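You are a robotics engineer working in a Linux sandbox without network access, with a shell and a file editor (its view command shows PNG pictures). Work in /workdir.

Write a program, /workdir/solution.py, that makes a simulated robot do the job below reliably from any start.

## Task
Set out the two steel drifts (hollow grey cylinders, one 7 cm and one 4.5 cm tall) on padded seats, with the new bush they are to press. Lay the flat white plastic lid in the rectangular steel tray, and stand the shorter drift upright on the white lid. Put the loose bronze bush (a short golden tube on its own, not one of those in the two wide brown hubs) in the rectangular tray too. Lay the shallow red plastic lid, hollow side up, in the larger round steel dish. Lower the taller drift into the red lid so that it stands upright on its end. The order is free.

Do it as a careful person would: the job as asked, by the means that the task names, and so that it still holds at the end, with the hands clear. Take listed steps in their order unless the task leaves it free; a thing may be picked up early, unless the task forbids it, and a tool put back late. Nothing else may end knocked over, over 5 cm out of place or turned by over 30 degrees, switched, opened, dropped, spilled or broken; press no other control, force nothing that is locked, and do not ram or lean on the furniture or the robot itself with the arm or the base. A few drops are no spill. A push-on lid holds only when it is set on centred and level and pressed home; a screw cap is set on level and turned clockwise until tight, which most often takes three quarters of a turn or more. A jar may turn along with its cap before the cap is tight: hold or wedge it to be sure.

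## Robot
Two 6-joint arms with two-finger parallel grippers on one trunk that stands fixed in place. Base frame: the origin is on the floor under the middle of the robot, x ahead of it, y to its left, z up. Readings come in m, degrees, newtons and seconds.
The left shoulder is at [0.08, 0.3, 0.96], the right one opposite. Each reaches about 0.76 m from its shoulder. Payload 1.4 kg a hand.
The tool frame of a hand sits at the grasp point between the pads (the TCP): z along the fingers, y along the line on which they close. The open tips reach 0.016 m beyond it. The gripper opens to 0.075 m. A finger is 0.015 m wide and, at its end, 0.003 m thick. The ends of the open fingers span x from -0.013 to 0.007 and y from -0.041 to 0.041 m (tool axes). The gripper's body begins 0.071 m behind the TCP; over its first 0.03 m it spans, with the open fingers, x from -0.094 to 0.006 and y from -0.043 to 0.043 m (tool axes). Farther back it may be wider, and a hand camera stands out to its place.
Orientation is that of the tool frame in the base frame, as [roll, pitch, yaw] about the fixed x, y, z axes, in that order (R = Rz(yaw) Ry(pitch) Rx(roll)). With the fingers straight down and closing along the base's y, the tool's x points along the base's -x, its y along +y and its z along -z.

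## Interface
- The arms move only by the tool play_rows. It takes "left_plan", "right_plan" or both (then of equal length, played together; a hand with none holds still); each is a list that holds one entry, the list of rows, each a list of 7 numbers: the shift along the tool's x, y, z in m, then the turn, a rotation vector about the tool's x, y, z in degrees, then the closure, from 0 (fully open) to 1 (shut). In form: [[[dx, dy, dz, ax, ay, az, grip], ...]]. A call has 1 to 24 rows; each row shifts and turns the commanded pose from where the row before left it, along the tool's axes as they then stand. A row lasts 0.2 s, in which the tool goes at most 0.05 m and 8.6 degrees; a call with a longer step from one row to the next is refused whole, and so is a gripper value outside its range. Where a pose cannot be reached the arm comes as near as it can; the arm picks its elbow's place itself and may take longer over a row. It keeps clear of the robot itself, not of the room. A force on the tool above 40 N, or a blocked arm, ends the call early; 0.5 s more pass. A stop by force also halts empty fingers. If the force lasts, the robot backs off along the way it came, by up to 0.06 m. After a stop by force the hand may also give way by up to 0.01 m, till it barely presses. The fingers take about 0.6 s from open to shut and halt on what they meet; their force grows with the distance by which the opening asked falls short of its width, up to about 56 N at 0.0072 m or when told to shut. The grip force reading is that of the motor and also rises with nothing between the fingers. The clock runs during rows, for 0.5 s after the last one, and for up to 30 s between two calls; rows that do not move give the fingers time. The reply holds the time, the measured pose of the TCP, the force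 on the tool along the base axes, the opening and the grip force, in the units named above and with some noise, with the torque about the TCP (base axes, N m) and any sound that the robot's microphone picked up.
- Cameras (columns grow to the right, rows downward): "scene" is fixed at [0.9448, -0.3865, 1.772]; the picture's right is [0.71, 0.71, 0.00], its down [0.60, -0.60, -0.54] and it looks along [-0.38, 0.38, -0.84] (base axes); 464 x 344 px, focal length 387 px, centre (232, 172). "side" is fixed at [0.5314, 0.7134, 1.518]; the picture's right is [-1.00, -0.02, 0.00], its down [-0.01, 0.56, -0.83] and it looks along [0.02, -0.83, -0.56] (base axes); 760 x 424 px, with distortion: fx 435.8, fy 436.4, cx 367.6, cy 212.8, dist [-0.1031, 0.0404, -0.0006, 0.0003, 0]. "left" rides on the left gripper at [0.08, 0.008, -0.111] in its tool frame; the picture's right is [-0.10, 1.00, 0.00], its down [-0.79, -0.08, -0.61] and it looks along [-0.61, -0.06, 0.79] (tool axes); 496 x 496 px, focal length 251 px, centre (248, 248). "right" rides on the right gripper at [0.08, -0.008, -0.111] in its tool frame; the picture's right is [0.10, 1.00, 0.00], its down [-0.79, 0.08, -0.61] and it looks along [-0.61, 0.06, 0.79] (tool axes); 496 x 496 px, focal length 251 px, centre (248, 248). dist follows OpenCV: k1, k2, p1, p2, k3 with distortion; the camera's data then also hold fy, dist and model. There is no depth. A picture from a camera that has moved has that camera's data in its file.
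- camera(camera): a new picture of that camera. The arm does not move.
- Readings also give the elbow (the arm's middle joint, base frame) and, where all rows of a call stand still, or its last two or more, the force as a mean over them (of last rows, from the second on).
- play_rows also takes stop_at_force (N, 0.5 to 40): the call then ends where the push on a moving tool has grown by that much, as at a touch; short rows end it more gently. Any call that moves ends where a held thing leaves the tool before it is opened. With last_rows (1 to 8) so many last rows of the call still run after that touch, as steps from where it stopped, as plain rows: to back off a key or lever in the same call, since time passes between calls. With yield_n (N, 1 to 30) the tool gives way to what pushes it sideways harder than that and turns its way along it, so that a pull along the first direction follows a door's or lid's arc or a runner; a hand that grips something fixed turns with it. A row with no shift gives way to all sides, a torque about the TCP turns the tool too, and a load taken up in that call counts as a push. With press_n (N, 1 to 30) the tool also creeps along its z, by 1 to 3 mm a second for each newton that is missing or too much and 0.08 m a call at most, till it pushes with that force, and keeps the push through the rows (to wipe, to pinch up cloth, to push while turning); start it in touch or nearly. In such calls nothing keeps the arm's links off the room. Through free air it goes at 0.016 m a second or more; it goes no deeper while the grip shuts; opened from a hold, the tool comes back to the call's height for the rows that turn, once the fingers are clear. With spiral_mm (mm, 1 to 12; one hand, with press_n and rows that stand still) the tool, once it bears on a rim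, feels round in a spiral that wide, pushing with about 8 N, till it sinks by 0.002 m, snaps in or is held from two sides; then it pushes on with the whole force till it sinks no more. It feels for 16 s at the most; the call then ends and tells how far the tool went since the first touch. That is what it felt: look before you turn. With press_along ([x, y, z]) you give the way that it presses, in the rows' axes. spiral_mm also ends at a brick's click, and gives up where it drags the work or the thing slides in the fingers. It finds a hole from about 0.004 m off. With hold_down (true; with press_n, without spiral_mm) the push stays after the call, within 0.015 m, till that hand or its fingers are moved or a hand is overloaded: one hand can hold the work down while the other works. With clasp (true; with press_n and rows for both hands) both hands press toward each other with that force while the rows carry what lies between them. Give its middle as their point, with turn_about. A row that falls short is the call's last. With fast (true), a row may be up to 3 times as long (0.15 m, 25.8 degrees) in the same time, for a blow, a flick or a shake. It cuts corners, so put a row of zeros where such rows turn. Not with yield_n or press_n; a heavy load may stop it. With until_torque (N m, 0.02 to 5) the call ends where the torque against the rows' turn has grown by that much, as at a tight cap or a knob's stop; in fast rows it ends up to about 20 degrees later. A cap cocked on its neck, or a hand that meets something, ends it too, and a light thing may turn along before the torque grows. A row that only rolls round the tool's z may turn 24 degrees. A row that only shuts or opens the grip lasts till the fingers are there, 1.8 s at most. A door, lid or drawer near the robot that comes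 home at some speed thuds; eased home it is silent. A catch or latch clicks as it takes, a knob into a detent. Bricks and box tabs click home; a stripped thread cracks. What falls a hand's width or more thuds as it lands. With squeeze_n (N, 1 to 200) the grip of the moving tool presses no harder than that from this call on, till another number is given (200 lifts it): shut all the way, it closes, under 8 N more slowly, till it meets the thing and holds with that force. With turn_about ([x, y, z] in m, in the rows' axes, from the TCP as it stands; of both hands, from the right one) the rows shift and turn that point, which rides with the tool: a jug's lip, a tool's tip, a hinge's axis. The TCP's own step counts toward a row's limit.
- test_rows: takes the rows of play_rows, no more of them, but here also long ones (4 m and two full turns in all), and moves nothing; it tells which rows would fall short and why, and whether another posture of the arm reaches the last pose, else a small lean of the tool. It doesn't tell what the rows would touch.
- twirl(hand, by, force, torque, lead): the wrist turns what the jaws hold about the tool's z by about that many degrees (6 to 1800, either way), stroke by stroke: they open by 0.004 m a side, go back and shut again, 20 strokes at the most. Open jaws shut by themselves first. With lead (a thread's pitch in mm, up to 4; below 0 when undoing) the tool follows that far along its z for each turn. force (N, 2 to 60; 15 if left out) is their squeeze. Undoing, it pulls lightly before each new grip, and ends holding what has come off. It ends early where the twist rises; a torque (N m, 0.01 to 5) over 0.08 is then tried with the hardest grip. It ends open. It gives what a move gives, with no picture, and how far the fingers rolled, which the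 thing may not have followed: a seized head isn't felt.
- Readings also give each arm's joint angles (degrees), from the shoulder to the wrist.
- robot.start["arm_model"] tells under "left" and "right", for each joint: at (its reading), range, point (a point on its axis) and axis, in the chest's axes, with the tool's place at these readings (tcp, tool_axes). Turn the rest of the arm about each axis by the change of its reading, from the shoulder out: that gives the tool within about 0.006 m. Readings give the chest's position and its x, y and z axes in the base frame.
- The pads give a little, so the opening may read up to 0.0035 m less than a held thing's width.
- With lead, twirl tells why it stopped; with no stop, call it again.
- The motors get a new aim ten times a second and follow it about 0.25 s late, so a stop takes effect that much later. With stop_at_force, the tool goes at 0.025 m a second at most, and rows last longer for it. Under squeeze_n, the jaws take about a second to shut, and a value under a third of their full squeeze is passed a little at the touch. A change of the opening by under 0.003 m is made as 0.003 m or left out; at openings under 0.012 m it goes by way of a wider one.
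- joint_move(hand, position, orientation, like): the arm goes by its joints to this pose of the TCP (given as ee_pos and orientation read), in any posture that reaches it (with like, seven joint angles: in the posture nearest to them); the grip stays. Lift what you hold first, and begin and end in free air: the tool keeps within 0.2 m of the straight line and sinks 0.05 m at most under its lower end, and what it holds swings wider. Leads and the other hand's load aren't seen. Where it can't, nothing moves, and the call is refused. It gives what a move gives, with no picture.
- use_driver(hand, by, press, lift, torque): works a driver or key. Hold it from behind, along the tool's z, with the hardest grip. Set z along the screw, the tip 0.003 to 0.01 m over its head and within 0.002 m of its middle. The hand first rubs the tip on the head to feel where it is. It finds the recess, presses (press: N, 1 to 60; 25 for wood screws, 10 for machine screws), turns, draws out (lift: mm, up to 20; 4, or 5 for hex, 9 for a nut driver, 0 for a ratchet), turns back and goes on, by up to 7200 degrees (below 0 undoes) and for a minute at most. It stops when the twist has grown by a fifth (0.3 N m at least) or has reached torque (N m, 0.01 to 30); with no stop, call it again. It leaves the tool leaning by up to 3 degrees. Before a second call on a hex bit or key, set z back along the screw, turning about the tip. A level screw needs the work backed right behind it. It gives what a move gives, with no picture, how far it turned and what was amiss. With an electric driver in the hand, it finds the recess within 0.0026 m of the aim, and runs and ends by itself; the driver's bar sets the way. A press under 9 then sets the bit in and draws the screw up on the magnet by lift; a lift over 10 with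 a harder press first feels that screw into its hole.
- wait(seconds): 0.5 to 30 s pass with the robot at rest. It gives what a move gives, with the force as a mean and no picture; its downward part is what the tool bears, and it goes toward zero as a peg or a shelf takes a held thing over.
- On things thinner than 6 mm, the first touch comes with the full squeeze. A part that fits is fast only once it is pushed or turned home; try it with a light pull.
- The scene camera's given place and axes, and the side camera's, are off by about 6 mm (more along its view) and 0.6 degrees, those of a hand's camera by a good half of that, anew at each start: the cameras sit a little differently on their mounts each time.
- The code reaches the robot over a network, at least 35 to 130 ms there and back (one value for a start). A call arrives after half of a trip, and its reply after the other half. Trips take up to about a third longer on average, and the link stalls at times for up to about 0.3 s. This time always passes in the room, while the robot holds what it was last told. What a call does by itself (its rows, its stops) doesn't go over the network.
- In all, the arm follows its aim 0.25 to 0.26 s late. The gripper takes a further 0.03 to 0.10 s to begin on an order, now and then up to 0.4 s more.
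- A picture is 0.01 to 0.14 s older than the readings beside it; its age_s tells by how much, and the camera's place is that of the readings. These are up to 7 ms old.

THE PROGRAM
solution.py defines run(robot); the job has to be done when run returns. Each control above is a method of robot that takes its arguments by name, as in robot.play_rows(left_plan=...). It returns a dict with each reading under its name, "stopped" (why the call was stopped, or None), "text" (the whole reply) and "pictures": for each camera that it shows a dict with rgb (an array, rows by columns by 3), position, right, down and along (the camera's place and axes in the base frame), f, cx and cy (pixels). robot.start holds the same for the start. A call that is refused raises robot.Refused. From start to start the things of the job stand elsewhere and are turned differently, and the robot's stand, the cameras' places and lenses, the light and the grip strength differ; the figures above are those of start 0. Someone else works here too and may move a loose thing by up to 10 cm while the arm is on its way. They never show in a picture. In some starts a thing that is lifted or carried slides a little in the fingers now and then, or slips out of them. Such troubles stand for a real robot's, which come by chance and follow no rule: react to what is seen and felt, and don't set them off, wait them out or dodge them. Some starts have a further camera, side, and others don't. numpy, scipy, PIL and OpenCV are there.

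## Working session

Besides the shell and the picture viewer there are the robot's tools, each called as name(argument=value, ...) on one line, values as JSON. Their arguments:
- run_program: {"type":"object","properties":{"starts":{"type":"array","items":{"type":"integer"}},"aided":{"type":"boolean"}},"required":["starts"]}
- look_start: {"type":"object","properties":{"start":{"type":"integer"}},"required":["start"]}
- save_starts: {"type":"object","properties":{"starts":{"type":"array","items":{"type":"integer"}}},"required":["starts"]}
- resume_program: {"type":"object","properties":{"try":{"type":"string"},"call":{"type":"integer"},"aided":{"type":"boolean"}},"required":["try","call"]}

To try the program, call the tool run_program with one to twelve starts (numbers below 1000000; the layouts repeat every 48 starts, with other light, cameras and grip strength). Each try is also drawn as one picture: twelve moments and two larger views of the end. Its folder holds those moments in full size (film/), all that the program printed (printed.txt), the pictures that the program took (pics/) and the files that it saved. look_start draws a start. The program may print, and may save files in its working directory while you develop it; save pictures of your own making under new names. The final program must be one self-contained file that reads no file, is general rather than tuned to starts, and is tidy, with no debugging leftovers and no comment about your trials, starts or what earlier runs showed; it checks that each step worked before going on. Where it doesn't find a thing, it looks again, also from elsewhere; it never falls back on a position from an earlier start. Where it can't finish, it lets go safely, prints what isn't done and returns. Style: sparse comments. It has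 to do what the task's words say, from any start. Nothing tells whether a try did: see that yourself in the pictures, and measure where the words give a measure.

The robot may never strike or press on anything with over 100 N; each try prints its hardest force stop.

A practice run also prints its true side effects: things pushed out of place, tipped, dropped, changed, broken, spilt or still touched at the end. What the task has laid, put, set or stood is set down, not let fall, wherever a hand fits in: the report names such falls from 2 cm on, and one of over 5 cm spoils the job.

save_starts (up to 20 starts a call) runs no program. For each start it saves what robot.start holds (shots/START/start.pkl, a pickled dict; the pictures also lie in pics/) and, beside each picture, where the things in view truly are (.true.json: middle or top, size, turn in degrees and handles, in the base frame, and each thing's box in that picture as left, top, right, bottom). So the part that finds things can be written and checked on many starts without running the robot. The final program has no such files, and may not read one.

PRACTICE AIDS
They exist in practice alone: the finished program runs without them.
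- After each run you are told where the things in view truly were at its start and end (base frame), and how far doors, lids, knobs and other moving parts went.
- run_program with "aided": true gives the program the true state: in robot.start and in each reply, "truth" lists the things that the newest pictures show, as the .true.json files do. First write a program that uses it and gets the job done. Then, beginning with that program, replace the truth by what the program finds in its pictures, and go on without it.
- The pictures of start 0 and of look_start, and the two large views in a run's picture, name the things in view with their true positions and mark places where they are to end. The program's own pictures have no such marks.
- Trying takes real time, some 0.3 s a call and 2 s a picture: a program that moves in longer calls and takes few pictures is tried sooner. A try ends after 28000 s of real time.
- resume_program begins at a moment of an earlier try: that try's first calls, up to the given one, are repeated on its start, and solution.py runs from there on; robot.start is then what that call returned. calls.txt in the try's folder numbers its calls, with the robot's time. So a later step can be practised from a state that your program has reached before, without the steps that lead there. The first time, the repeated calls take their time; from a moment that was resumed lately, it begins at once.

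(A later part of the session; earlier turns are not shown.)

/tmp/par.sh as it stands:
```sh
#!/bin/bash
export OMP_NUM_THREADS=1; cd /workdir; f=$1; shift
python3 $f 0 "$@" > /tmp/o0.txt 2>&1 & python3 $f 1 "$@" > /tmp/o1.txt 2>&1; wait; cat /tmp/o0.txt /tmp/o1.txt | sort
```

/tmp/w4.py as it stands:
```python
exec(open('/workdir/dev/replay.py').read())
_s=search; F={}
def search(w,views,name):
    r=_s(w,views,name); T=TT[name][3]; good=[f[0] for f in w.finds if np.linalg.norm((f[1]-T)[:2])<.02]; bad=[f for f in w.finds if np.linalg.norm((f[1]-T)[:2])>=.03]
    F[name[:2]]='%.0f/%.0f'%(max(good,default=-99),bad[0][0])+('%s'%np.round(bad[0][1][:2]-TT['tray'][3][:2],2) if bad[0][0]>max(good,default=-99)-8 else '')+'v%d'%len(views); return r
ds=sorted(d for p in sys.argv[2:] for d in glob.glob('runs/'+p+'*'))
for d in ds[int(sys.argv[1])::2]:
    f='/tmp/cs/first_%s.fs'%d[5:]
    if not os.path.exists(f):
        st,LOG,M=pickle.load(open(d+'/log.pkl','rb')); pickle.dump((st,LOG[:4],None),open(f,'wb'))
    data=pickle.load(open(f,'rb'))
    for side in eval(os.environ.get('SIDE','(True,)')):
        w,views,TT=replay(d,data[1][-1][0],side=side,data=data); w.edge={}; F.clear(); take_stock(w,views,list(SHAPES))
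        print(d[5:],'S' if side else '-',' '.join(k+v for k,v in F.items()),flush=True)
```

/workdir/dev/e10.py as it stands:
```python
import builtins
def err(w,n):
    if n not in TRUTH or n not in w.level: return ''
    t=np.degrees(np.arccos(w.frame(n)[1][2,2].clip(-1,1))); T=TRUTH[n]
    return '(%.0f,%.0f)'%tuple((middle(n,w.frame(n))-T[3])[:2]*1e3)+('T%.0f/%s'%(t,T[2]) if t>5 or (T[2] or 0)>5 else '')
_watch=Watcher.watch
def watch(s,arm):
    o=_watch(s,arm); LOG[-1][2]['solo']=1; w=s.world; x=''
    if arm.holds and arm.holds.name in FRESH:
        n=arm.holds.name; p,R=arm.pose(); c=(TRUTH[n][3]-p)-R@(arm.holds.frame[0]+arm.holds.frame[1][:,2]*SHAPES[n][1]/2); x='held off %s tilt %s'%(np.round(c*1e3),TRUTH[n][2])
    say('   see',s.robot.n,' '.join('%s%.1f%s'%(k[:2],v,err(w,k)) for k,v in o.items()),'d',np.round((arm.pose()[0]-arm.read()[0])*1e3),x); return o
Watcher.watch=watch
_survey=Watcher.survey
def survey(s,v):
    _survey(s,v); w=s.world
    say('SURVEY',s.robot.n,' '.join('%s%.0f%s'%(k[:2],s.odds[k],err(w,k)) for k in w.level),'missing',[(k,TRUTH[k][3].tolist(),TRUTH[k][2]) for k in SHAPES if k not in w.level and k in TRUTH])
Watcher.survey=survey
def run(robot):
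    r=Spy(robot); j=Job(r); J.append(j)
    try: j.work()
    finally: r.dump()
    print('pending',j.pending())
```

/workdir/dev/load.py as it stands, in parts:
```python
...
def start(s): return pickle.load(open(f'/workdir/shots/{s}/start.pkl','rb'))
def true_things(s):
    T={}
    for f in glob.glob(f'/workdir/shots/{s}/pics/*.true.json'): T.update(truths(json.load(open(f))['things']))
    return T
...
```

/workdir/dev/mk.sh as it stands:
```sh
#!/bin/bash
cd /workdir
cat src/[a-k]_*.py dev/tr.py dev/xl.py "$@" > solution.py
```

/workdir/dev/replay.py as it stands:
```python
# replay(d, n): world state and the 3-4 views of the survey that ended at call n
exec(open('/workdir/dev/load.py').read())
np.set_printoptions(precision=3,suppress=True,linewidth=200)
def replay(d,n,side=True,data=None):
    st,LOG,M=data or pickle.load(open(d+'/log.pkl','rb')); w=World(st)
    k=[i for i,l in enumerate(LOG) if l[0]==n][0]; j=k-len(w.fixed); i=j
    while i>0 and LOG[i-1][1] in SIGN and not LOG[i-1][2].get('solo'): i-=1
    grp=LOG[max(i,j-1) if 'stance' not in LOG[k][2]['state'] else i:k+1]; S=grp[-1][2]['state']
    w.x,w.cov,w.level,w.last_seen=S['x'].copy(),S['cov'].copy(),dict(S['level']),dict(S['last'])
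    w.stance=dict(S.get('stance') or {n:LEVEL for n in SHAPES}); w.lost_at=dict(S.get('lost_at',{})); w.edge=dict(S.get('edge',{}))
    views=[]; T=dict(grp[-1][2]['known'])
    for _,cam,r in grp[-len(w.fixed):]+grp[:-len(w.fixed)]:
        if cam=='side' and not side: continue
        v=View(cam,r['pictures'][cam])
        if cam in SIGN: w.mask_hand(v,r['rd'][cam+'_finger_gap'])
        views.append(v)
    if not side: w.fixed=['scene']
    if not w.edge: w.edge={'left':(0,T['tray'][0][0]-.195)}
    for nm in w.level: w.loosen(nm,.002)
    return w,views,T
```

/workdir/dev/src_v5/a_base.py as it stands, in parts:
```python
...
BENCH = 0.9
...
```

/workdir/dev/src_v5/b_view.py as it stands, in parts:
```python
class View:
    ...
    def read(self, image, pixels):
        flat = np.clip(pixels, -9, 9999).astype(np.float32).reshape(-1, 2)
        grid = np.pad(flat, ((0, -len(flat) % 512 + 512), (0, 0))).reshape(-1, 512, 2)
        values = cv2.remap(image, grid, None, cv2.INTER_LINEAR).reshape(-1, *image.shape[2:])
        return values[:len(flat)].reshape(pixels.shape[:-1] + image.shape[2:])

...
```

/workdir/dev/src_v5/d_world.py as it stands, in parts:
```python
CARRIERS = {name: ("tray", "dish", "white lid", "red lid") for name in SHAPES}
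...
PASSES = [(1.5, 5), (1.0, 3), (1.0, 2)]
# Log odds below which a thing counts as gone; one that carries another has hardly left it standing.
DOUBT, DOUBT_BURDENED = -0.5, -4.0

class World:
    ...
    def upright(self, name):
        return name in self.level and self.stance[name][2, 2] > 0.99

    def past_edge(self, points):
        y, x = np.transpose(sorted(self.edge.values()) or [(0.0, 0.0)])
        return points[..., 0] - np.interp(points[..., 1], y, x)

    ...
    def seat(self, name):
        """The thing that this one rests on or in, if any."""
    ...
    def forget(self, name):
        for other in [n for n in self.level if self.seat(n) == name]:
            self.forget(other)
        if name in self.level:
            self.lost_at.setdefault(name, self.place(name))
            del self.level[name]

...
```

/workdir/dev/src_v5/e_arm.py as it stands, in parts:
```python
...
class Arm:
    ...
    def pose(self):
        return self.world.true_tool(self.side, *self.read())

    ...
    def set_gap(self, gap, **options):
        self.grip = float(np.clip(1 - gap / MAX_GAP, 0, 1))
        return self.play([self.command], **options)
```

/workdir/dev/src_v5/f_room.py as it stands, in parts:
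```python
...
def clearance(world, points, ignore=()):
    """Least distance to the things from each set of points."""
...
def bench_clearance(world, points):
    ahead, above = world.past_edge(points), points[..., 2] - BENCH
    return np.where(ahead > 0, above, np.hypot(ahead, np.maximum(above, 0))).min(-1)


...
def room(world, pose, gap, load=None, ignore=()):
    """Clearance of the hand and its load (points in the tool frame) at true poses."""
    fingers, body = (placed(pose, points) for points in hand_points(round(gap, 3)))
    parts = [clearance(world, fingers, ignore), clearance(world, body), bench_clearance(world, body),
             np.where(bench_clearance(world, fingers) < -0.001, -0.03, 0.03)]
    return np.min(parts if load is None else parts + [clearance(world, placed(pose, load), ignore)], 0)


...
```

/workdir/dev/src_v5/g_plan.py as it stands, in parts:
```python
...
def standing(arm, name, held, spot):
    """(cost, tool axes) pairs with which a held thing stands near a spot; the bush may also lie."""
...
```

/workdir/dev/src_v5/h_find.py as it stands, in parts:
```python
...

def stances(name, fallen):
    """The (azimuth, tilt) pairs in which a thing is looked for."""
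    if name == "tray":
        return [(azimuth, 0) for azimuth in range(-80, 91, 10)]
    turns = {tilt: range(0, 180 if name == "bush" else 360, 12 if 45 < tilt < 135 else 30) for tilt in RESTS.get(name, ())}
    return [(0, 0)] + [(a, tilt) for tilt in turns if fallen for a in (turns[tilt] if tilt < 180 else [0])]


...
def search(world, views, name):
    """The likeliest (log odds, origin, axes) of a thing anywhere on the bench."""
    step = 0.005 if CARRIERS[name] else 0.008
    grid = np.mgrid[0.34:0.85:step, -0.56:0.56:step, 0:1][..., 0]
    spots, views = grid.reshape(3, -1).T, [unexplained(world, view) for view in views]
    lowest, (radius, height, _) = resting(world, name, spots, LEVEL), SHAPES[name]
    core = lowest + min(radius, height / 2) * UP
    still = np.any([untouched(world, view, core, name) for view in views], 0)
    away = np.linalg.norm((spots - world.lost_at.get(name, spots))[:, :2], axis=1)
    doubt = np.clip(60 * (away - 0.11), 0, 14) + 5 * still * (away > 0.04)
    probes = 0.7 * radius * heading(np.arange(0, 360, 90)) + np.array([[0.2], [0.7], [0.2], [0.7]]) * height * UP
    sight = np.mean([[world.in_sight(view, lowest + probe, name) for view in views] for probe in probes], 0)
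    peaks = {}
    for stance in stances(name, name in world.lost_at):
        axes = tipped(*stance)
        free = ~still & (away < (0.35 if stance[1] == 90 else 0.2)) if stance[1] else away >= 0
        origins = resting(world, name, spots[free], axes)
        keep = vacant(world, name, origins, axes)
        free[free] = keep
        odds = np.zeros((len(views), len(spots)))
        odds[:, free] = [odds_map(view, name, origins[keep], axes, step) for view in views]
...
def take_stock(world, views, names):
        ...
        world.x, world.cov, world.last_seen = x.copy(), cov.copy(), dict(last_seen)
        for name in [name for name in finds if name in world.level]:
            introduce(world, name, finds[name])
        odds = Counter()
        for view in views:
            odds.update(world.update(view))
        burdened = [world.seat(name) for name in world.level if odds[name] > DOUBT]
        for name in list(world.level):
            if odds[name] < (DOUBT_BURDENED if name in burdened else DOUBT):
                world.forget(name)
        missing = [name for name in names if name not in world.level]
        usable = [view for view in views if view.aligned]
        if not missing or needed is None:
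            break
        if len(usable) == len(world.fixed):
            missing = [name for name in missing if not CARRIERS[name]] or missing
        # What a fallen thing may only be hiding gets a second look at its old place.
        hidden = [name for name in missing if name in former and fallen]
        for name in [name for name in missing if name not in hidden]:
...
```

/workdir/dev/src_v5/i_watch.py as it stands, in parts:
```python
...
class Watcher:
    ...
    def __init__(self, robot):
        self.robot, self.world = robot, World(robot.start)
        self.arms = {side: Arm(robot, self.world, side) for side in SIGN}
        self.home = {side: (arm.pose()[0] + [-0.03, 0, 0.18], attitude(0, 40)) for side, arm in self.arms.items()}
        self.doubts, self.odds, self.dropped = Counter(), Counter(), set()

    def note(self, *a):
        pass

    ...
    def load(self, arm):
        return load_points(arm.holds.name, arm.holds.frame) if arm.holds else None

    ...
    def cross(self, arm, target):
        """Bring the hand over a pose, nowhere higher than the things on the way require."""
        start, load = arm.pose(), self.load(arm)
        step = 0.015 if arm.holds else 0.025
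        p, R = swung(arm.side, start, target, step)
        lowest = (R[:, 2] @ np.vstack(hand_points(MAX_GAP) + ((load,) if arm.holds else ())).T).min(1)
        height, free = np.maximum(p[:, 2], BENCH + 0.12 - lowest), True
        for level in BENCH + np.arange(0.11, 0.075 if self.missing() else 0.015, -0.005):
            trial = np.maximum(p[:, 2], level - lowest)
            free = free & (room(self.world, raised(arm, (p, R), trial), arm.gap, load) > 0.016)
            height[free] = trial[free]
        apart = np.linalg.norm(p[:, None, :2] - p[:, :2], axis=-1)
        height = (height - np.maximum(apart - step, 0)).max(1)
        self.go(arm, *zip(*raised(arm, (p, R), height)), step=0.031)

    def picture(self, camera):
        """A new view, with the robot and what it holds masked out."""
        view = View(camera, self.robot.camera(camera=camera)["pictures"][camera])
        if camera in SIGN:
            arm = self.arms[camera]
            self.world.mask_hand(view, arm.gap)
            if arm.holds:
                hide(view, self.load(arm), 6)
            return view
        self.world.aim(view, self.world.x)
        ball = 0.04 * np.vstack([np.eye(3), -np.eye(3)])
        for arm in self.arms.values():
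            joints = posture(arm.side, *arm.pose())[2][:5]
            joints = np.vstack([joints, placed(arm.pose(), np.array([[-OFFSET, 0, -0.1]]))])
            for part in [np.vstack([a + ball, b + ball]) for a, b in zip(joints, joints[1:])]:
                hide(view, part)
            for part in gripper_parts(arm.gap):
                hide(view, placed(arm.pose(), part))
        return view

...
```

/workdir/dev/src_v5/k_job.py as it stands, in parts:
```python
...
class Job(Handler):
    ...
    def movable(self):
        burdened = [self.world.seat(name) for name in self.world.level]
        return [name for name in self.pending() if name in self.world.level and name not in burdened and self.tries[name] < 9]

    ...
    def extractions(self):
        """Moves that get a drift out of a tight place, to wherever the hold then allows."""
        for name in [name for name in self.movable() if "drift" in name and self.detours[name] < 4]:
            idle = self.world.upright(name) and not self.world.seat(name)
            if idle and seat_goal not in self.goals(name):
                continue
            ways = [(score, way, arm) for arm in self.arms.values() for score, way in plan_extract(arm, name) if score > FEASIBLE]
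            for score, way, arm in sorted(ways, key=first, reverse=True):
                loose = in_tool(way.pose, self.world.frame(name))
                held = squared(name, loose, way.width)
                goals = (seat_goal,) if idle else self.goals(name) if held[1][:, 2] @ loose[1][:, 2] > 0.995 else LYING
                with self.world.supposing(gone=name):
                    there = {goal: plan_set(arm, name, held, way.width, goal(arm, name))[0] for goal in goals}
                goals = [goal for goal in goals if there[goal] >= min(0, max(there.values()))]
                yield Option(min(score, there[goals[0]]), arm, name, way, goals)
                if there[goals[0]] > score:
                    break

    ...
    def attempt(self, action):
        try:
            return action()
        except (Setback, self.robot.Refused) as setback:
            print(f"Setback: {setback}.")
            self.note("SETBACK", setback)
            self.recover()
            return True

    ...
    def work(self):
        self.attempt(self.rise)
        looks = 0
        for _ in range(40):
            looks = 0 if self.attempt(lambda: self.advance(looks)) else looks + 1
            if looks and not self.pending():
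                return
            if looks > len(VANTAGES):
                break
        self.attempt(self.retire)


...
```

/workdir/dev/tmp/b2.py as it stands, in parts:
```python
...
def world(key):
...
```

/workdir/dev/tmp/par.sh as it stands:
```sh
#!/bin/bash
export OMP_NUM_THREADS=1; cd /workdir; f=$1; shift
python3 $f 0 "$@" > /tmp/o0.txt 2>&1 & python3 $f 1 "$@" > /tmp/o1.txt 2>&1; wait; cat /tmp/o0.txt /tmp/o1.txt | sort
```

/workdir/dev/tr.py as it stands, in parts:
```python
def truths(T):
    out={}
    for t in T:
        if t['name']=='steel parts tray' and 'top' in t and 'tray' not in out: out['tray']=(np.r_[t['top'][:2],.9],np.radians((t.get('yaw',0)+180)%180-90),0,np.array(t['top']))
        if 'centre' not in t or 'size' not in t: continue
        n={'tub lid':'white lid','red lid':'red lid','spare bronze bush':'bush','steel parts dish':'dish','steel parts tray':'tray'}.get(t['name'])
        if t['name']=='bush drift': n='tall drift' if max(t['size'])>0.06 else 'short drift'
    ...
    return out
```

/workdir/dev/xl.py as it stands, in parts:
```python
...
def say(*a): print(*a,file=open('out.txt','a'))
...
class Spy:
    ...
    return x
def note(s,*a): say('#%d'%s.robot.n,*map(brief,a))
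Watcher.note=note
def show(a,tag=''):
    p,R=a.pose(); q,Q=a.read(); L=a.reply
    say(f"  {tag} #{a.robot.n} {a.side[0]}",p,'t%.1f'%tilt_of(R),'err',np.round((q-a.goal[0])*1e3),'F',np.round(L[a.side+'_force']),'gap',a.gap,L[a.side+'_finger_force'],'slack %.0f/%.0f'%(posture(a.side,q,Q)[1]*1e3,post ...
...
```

```bash
cd /workdir; python3 - <<'E'
import glob,re,numpy as np
rows=[]
for f in sorted(glob.glob('runs/0[23][0-9]*/out.txt')):
    run=f.split('/')[1]
    if run[:3] not in ('024','025','029','030','031','032'): continue
    name=None; seq=[]
    for l in open(f):
        m=re.search(r'OPTION (\w+ ?\w*?) (left|right)',l)
        if m:
            if seq: rows.append((run,name,seq))
            name=m.group(1); seq=[]
        m=re.search(r'held off \[(.*?)\] tilt (\w+)',l)
        if m: seq.append((np.array(m.group(1).split(),float),m.group(2)))
        if 'left the tool' in l and 'STOP' in l: seq.append('SLIP')
    if seq: rows.append((run,name,seq))
for nm in ('white lid','red lid','bush','short drift','tall drift'):
    R=[r for r in rows if r[1]==nm]; print(nm,len(R),'slips',sum('SLIP' in [s for s in r[2] if isinstance(s,str)] for r in R))
    for run,_,seq in R:
        v=[s for s in seq if not isinstance(s,str)]
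        if v and (max(np.linalg.norm(s[0]) for s in v)>7 or nm!='white lid' and max(abs(float(s[1])) if s[1]!='None' else 0 for s in v)>9): print('  ',run,[(s[0].astype(int).tolist(),s[1]) if not isinstance(s,str) else s for s in seq])
E
```

```text
white lid 45 slips 0
   024_start34 [([6, -5, 0], '39')]
   025_start37 [([-8, 5, 4], '39')]
   025_start38 [([-6, 4, 2], '39')]
   025_start40 [([-8, -2, 1], '41')]
   029_start204 [([3, 8, 3], '39')]
   029_start205 [([-4, -11, 2], '38')]
   029_start206 [([-8, -2, 2], '39')]
   029_start209 [([-5, -4, 4], '38')]
   029_start211 [([-7, 7, 5], '38')]
   029_start212 [([12, 1, -1], '42')]
   029_start215 [([-3, 10, 2], '39')]
   030_start216 [([-4, -9, 2], '38')]
   030_start218 [([8, 3, 3], '40')]
   030_start220 [([-4, 7, 5], '39')]
   030_start222 [([-7, -2, 3], '38')]
   030_start223 [([-8, 4, 4], '38')]
   030_start224 [([1, 9, -1], '39')]
   031_start222 [([-8, -2, 4], '35')]
   031_start285 [([4, -7, 1], '38')]
   032_start216 [([-4, -9, 2], '36')]
red lid 47 slips 2
   025_start35 [([4, 1, 0], '0'), ([1, -1, 3], '10'), ([2, -1, 2], '9')]
   025_start39 [([3, 1, 0], '1'), ([2, 6, 2], '10'), ([1, 5, 2], '9')]
   025_start40 [([-12, 1, -1], '0'), ([-14, 2, 2], '1'), ([-14, 1, 1], '1')]
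   025_start43 [([11, -3, 1], '2'), ([12, -6, 2], '3'), ([12, -7, 2], '3')]
   025_start44 [([-6, 1, -1], '1'), ([-9, 1, 1], '7'), ([-9, 0, 2], '6')]
   025_start45 [([4, 1, 0], '0'), ([3, 0, 4], '10'), ([2, -2, 2], '9')]
   029_start204 [([5, 4, -1], '0'), ([6, 9, -1], '9'), ([5, 9, -1], '9')]
   029_start206 [([-3, -6, 1], '2'), ([-3, -5, 3], '9'), ([-6, -5, 3], '9')]
   029_start208 [([-2, 4, 0], '0'), ([-4, 7, 0], '10'), ([-3, 7, 1], '9')]
   029_start211 [([-7, 2, -1], '1'), ([-8, 7, 0], '13'), ([-8, 7, 1], '13')]
   029_start213 [([-5, 1, 0], '1'), ([-3, -1, 1], '12'), ([-3, 0, 1], '12')]
   029_start215 [([-5, 3, 1], '1'), ([-4, 8, 3], '1'), ([-4, 7, 3], '1')]
   030_start217 [([-5, -3, 0], '1'), ([-8, 2, 2], '13'), ([-7, 0, 2], '12')]
   030_start218 [([9, 2, 1], '0'), ([8, 3, 2], '3'), ([9, 4, 3], '4')]
   030_start219 [([0, -7, 1], '1'), ([0, -6, 3], '10'), ([-1, -6, 1], '9')]
   030_start220 [([-3, 4, 1], '1'), ([-4, 9, 1], '13'), ([-5, 7, 3], '13')]
   030_start222 [([-3, -5, 1], '0'), ([-7, -6, 3], '13'), ([-8, -7, 3], '12')]
   030_start223 [([-1, 3, 0], '0'), ([-2, 4, 2], '12'), ([-2, 2, 3], '13')]
   030_start224 [([-2, 3, 0], '0'), ([-5, 5, 2], '1'), ([-5, 4, 2], '1')]
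   030_start226 [([6, -4, 1], '1'), ([5, -4, 2], '1'), ([5, -7, 2], '1')]
   031_start222 [([-2, -2, 0], '0'), ([-5, -4, 2], '13'), ([-5, -4, 2], '11')]
   031_start285 [([6, -6, 1], '1'), ([3, -3, 5], '7'), ([2, -3, 4], '6')]
   032_start222 [([-3, -3, 0], '1'), ([-5, -4, 2], '12'), ([-6, -5, 1], '12')]
bush 41 slips 0
   024_start32 [([-4, 3, 1], '1'), ([-3, 6, 4], '1'), ([-3, 5, 2], '0')]
   025_start39 [([7, 3, -1], '1'), ([5, -1, 1], '1'), ([5, 1, 2], '1')]
   025_start40 [([-13, 3, 1], '0'), ([-18, 6, 2], '1'), ([-18, 6, 3], '1')]
   025_start44 [([-6, 4, 0], '0'), ([-7, 5, 1], '1'), ([-6, 5, 2], '0')]
   025_start45 [([5, 1, 0], '1'), ([2, 2, 1], '11'), ([2, 1, 1], '6')]
   029_start204 [([8, 8, 1], '1'), ([7, 9, 2], '0'), ([8, 7, 0], '1')]
   029_start205 [([-6, -2, -1], '1'), ([-7, -4, 3], '5'), ([-7, -4, 3], '6')]
   029_start208 [([2, 9, 0], '1'), ([3, 9, 1], '1'), ([2, 7, 1], '1')]
   029_start211 [([-5, 4, 0], '1'), ([-7, 6, 1], '5'), ([-8, 5, 0], '6')]
   029_start212 [([8, 0, 0], '1'), ([4, 1, 1], '1'), ([5, -1, 1], '2')]
   029_start213 [([0, 2, 1], '1'), ([-2, 5, 3], '1'), ([-3, 6, 3], '1')]
   029_start214 [([6, 4, -1], '0'), ([3, 5, 1], '1'), ([3, 5, 1], '1')]
   029_start215 [([-1, 8, 1], '0'), ([-1, 8, 2], '1'), ([-1, 8, 2], '1')]
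   030_start218 [([10, 3, -1], '1'), ([9, 3, 2], '2'), ([11, 2, 1], '1')]
   030_start220 [([-1, 10, 0], '1'), ([-6, 9, 2], '0'), ([-7, 9, 3], '1')]
   030_start223 [([-1, 4, 0], '0'), ([-6, 10, 0], '6'), ([-6, 12, 1], '6')]
   030_start227 [([-1, 3, -1], '1'), ([-4, 8, 0], '1'), ([-4, 7, -2], '1')]
   032_start216 [([-5, -1, 1], '1'), ([-7, 2, 0], '6'), ([-6, -1, 1], '0')]
short drift 50 slips 2
   025_start39 [([5, 5, -1], '1'), ([4, 4, 0], '2'), ([3, 1, 1], '1')]
   025_start40 [([-14, 2, 1], '1'), ([-13, 6, 2], '2'), ([-12, 7, -1], '1')]
   025_start42 [([-3, -2, 1], '0'), ([-9, -5, 2], '2'), ([-7, -5, 1], '0')]
   025_start44 [([-4, 1, 0], '2'), ([-6, 4, 3], '2'), ([-6, 6, 2], '1')]
   025_start45 [([6, 2, 1], '1'), ([4, 1, 1], '1'), ([4, 0, 6], '2')]
   029_start204 [([7, 9, 1], '1'), ([7, 10, 2], '1'), ([6, 9, 0], '1')]
   029_start205 [([-6, -3, 0], '2'), ([-7, -3, 1], '1'), ([-6, -3, 0], '0')]
   029_start206 [([-10, -7, 3], '1'), ([-4, -10, 0], '2'), ([-4, -8, 1], '3')]
   029_start206 [([-6, -8, 0], '1'), ([-5, -5, -1], '1'), ([-7, -5, -1], '0')]
   029_start206 [([-6, -6, -1], '1'), ([-7, -5, -3], '1'), ([-6, -6, -1], '0')]
   029_start206 [([-5, -3, 1], '1'), ([-6, -6, -3], '3'), ([-5, -10, -3], '1')]
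   029_start208 [([-2, 6, 1], '0'), ([-4, 9, 1], '2'), ([-4, 9, 2], '0')]
   029_start211 [([-6, 5, 1], '1'), ([-10, 4, 1], '1'), ([-10, 4, 1], '0')]
   029_start212 [([7, -3, 0], '0'), ([4, -1, 1], '1'), ([3, -1, 1], '1')]
   029_start215 [([-3, 7, 0], '1'), ([-3, 8, 2], '2'), ([-2, 7, 1], '1')]
   030_start217 [([-8, 3, 0], '1'), ([-8, 3, 3], '2'), ([-8, 5, 2], '1')]
   030_start218 [([12, 3, -2], '1'), ([7, 4, 0], '1'), ([9, 2, 1], '0')]
   030_start220 [([-2, 9, 0], '2'), ([-1, 8, 1], '1'), ([-3, 6, 1], '0')]
   030_start222 [([-5, -5, 0], '1'), ([-8, 3, 0], '4'), ([-6, 1, 0], '2')]
   030_start223 [([-3, 6, 0], '1'), ([-5, 9, 1], '4'), ([-7, 8, 2], '3')]
   031_start285 [([6, -5, 0], '0'), ([3, -6, 2], '3'), ([6, -10, 0], '4')]
tall drift 48 slips 3
   024_start34 [([-1, -1, -1], '89'), ([-2, -1, 0], '2'), ([-2, -2, 0], '2')]
   025_start35 [([3, 1, -1], '1'), ([30, 3, -25], '34'), 'SLIP']
   025_start40 [([-14, 3, 0], '0'), ([-16, 4, 1], '0'), ([-16, 3, 1], '1')]
   025_start45 [([7, 0, -1], '1'), ([5, 0, 0], '0'), ([5, 1, 0], '1')]
   029_start204 [([8, 6, 0], '1'), ([6, 7, 0], '1'), ([6, 7, 0], '0')]
   029_start205 [([-5, -4, 0], '1'), ([-8, -3, 0], '1'), ([-9, -4, 0], '1')]
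   029_start206 [([-5, -5, 0], '1'), ([-5, -5, 0], '1'), ([-6, -4, 0], '1')]
   029_start207 [([1, 4, 0], '91'), ([-1, 3, 0], '90'), ([-1, 4, -1], '90')]
   029_start207 [([1, 2, -1], '90'), ([3, 4, -4], '6'), ([3, 4, -3], '1')]
   029_start215 [([-2, 7, 0], '1'), ([-3, 8, 1], '1'), ([-4, 7, 0], '0')]
   030_start218 [([8, 3, 0], '1'), ([8, 5, 1], '0'), ([7, 6, 1], '1')]
   030_start219 [([2, -8, -2], '0'), ([4, -7, 1], '1'), ([3, -5, -1], '1')]
   030_start220 [([-1, 5, 0], '2'), ([-2, 7, 0], '1'), ([-2, 7, 0], '0')]
   030_start224 [([-2, 5, 0], '2'), ([-3, 6, -4], '0'), ([-2, 6, -4], '1')]
   031_start285 [([6, -6, -2], '0'), ([5, -4, 0], '1'), ([4, -4, 0], '1')]
   032_start216 [([-3, -4, 1], '1'), ([-5, -5, 1], '0'), ([-4, -5, 2], '0')]
```

```bash
cd /workdir; python3 - <<'E'
def sub(f,a,b):
    s=open(f).read(); assert s.count(a)==1,(f,a,s.count(a)); open(f,'w').write(s.replace(a,b))
sub('src/h_find.py','''    doubt = np.clip(60 * (away - 0.11), 0, 14) + 5 * still * (away > 0.04)
''','''    doubt = np.clip(60 * (away - 0.11), 0, 14) + 5 * still * (away > 0.04)
    if world.edge and CARRIERS[name] and name not in world.lost_at:
        doubt += np.clip(100 * (world.past_edge(spots) - WITHIN_REACH), 0, 14)
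''')
sub('src/h_find.py','''

def stances(name, fallen):''','''
# Loose things that lie farther from the bench's edge than this are less likely to be the ones meant.
WITHIN_REACH = 0.24


def stances(name, fallen):''')
sub('src/f_room.py','''    parts = [clearance(world, fingers, ignore), clearance(world, body), bench_clearance(world, body),
             np.where(bench_clearance(world, fingers) < -0.001, -0.03, 0.03)]
''','''    pinches = abs(pose[1][..., 2, 1]) > 0.8
    over_bench = np.where(pinches, bench_clearance(world, fingers), fingers[..., 2].min(-1) - BENCH)
    parts = [clearance(world, fingers, ignore), clearance(world, body), bench_clearance(world, body),
             np.where(over_bench < -0.001, -0.03, 0.03)]
''')
sub('src/h_find.py','''            if odds[name] < (DOUBT_BURDENED if name in burdened else DOUBT):
                world.forget(name)
''','''            rolls = name in former and name not in finds and not world.upright(name) and not world.seat(name)
            if odds[name] < (DOUBT_BURDENED if name in burdened else DOUBT_ROLLING if rolls else DOUBT):
                world.forget(name)
''')
sub('src/d_world.py','''# Log odds below which a thing counts as gone; one that carries another has hardly left it standing.
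DOUBT, DOUBT_BURDENED = -0.5, -4.0''','''# Log odds below which a thing counts as gone: any thing, one that carries another, one that is free to roll.
DOUBT, DOUBT_BURDENED, DOUBT_ROLLING = -0.5, -4.0, 8.0''')
sub('src/i_watch.py','''Counter(), Counter(), set()
''','''Counter(), Counter(), set()
        self.margin = 0.016
''')
sub('src/i_watch.py','arm.gap, load) > 0.016)','arm.gap, load) > self.margin)')
sub('src/k_job.py','''            if arm.holds:
                arm.set_gap(0)
''','''            if arm.holds:
                arm.set_gap(0)
                self.margin = min(0.028, self.margin + 0.006)
''')
s=open('src/k_job.py').read()
s=s.replace('self.tries[name] < 9]','self.tries[name] < 12]').replace('self.detours[name] < 4','self.detours[name] < 6').replace('range(40):','range(50):')
s=s.replace('except (Setback, self.robot.Refused) as setback:','except (Setback, self.robot.Refused, LookupError, TypeError, ValueError) as setback:')
open('src/k_job.py','w').write(s)
sub('dev/xl.py',"def note(s,*a): say('#%d'%s.robot.n,*map(brief,a))","""def note(s,*a):
    say('#%d'%s.robot.n,*map(brief,a))
    if a[0]=='SETBACK' and not isinstance(a[1],Setback):
        import traceback; say('CRASH',traceback.format_exc()); print('CRASH')""")
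E
sed -n 1,14p src/h_find.py
python3 - <<'E'
exec(open('/workdir/dev/load.py').read())
import collections
D=collections.defaultdict(list)
for s in range(48):
    T=true_things(s)
    for n in T:
        if n not in('tray',): D[n].append(T[n][3][0]-(T['tray'][0][0]-.2))
for n in D: print(n,np.round([min(D[n]),max(D[n])],3),len(D[n]))
E
```

```text
# Tilts of its axis at which a thing may come to rest after a fall.
RESTS = {"white lid": (8, 20, 40, 60), "red lid": (180, 20, 42, 64, 116, 138, 160), "bush": (90,),
         "short drift": (90, 180, 12, 60, 78, 102, 120), "tall drift": (90, 57, 68, 80, 100, 112)}

# Loose things that lie farther from the bench's edge than this are less likely to be the ones meant.
WITHIN_REACH = 0.24


def stances(name, fallen):
    """The (azimuth, tilt) pairs in which a thing is looked for."""
    if name == "tray":
        return [(azimuth, 0) for azimuth in range(-80, 91, 10)]
    turns = {tilt: range(0, 180 if name == "bush" else 360, 12 if 45 < tilt < 135 else 30) for tilt in RESTS.get(name, ())}
    return [(0, 0)] + [(a, tilt) for tilt in turns if fallen for a in (turns[tilt] if tilt < 180 else [0])]
white lid [0.038 0.073] 48
short drift [0.02  0.092] 48
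bush [0.06 0.06] 48
red lid [0.037 0.204] 48
tall drift [0.02  0.152] 48
dish [0.165 0.206] 48
```

```bash
cd /workdir; time (SIDE="(True,False)" /tmp/par.sh /tmp/w4.py 033); time (/tmp/par.sh /tmp/b2.py | cut -c1-160)
```

```text
033_start100 - tr8/-2v1 di6/-0[-0.33  0.39]v1 re24/-4v3 wh13/2v3 bu31/0v3 sh20/-8v3 ta17/-1v3
033_start100 S tr11/-2v2 di12/-4v2 re30/-7v4 wh21/-1v4 bu41/-12v4 sh25/-7v4 ta20/-4v4
033_start101 - tr7/1[ 0.03 -0.03]v1 di5/-2[-0.25 -0.11]v1 re21/0v3 wh9/4[ 0.01 -0.05]v3 bu21/0v3 sh14/-2v3 ta14/-0v3
033_start101 S tr11/-0v2 di11/-10v2 re28/0v4 wh19/8v4 bu33/0v4 sh20/-3v4 ta19/-0v4
033_start104 - tr7/0[0.04 0.02]v1 di8/-1v1 re18/-5v3 wh16/3v3 bu36/0v3 sh18/-1v3 ta20/1v3
033_start104 S tr12/-8v2 di12/-1v2 re19/-5v4 wh25/-2v4 bu43/0v4 sh19/-4v4 ta23/0v4
033_start105 - tr7/1[-0.24 -0.05]v1 di6/4[0.01 0.21]v1 re19/0v3 wh18/3v3 bu31/-6v3 sh16/-2v3 ta11/1v3
033_start105 S tr6/-11v2 di9/-2v2 re23/0v4 wh31/-0v4 bu40/0v4 sh20/-3v4 ta14/-0v4
033_start106 - tr6/-1[-0.22  0.02]v1 di7/4[0.04 0.21]v1 re21/0v3 wh11/3[ 0.   -0.04]v3 bu28/0v3 sh12/-0v3 ta22/-2v3
033_start106 S tr13/-6v2 di16/-3v2 re34/0v4 wh18/1v4 bu39/0v4 sh18/0v4 ta26/-0v4
033_start107 - tr5/-2[ 0.03 -0.05]v1 di3/-2[-0.09 -0.26]v1 re20/0v3 wh17/-1v3 bu28/-0v3 sh18/2v3 ta13/-0v3
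033_start107 S tr13/-5v2 di12/-2v2 re30/-7v4 wh24/-0v4 bu36/-6v4 sh25/1v4 ta21/-2v4
021_23_123 OK  0.67 sh [-0.044  0.057] az0 t0 shR asid 0.6/psi40 t40 g | shR seat 11.8/psi52 t52 7s
021_23_225 OK  0.67 ta [-0.014  0.002] az0 t89 reL seat 0.1/psi70 t70 g | taL lyin 4.5/psi135 t45 sk3 | taL turn 4.0/psi110 t20 | taL seat 12.0/psi61 t29 25s
021_25_307 OK  0.74 ta [ 0.017 -0.005] az-38 t100 SLIDE dishl [-0.067  0.021] 0.0 | taL lyin 4.0/psi149 t49 sk1 | taL turn 4.0/psi110 t20 | taL seat 10.4/psi67 
021_27_125 OK  0.73 sh [-0.048  0.058] az0 t0 SLIDE trayr [-0.029 -0.007] -3.2 | shR asid -1.2/psi46 t46 g | shR seat 11.5/psi58 t58 82s
021_27_279 OK  0.72 ta [-0.047  0.017] az152 t59 taR turn 1.8/psi90 t79 sk22 | taR asid 6.4/psi61 t31 | taL seat 10.9/psi70 t70 13s
021_29_140 OK  0.68 sh [-0.017  0.057] az128 t12 shR turn 2.9/psi56 t57 sk24 | shR seat 12.0/psi61 t29 8s
021_29_261 OK  0.68 ta [-0.049 -0.003] az171 t57 taL lyin 0.5/psi36 t65 sk25 | taL seat 12.0/psi61 t29 11s
025_35_200 OK  0.68 ta [0.035 0.   ] az9 t68 taL lyin 6.0/psi131 t66 | taL turn 4.0/psi110 t20 | taL seat 12.0/psi73 t17 14s
026_0_213 OK  0.74 ta [-0.024  0.015] az114 t90 SLIDE dishl [-0.07  0.  ] 0.9 | reL seat 1.3/psi73 t73 g | taL turn 0.2/psi45 t45 sk19 | taL seat 12.0/psi61 t29
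026_12_127 OK  0.74 sh [0.008 0.004] az179 t173 shR turn 6.0/psi112 t62 | shR asid 8.0/psi61 t29 | shR seat 3.1/psi64 t64 7s
026_12_198 OK  0.73 ta [-0.011 -0.021] az-23 t89 taL lyin 1.1/psi150 t61 g | taL turn 4.0/psi110 t20 | taL seat 10.4/psi67 t25 13s
026_14_125 OK  0.68 sh [-0.038  0.06 ] az148 t59 shR turn 0.0/psi90 t61 ends sk12 g | shR seat 10.4/psi61 t31 11s
026_14_197 OK  0.68 ta [0.031 0.01 ] az0 t100 taL lyin 6.0/psi151 t52 | taL turn 4.0/psi110 t20 | taL seat 12.0/psi67 t23 14s
026_20_127 OK  0.68 sh [-0.018  0.039] az0 t0 shR seat 6.5/psi52 t52 g 1s
026_2_211 OK  0.68 ta [-0.   -0.03] az-19 t80 taL lyin 5.3/psi132 t56 sk2 | taL turn 4.0/psi110 t20 | taL seat 12.0/psi61 t29 14s
026_36_141 OK  0.58 sh [-0.028  0.052] az0 t0 shR seat 5.7/psi39 t39 6s
026_36_210 OK  0.58 ta [-0.052  0.002] az179 t56 taR asid 1.0/psi20 t41 | taL seat 12.0/psi49 t49 9s
026_6_129 OK  0.74 ta [-0.013 -0.013] az-76 t77 taL lyin 1.9/psi135 t66 sk37 | taL turn 4.0/psi110 t20 | taL seat 10.4/psi61 t31 11s
026_8_125 OK  0.69 sh [-0.047 -0.032] az0 t0 shR asid 1.1/psi46 t46 | shR seat 9.8/psi61 t61 7s
026_8_195 OK  0.69 ta [ 0.009 -0.001] az16 t80 taL lyin 6.0/psi134 t58 | taL turn 4.0/psi110 t20 | taL seat 12.0/psi61 t29 12s
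026_9_169 OK  0.73 ta [-0.015  0.037] az-162 t89 taL turn 0.8/psi31 t60 g | taL seat 12.0/psi61 t29 7s
real	1m0.665s
user	1m56.662s
sys	0m1.137s

real	4m38.389s
user	7m46.399s
sys	0m2.847s
```

```bash
cd /workdir; cat > dev/e13.py <<'E'
_init=Spy.__init__
def init(s,robot):
    _init(s,robot); s.start=dict(robot.start); s.start['pictures']={k:v for k,v in robot.start['pictures'].items() if k!='side'}
Spy.__init__=init
E
cp -r src dev/src_v6; dev/mk.sh dev/e10.py dev/e13.py
```

```text
(no output)
```

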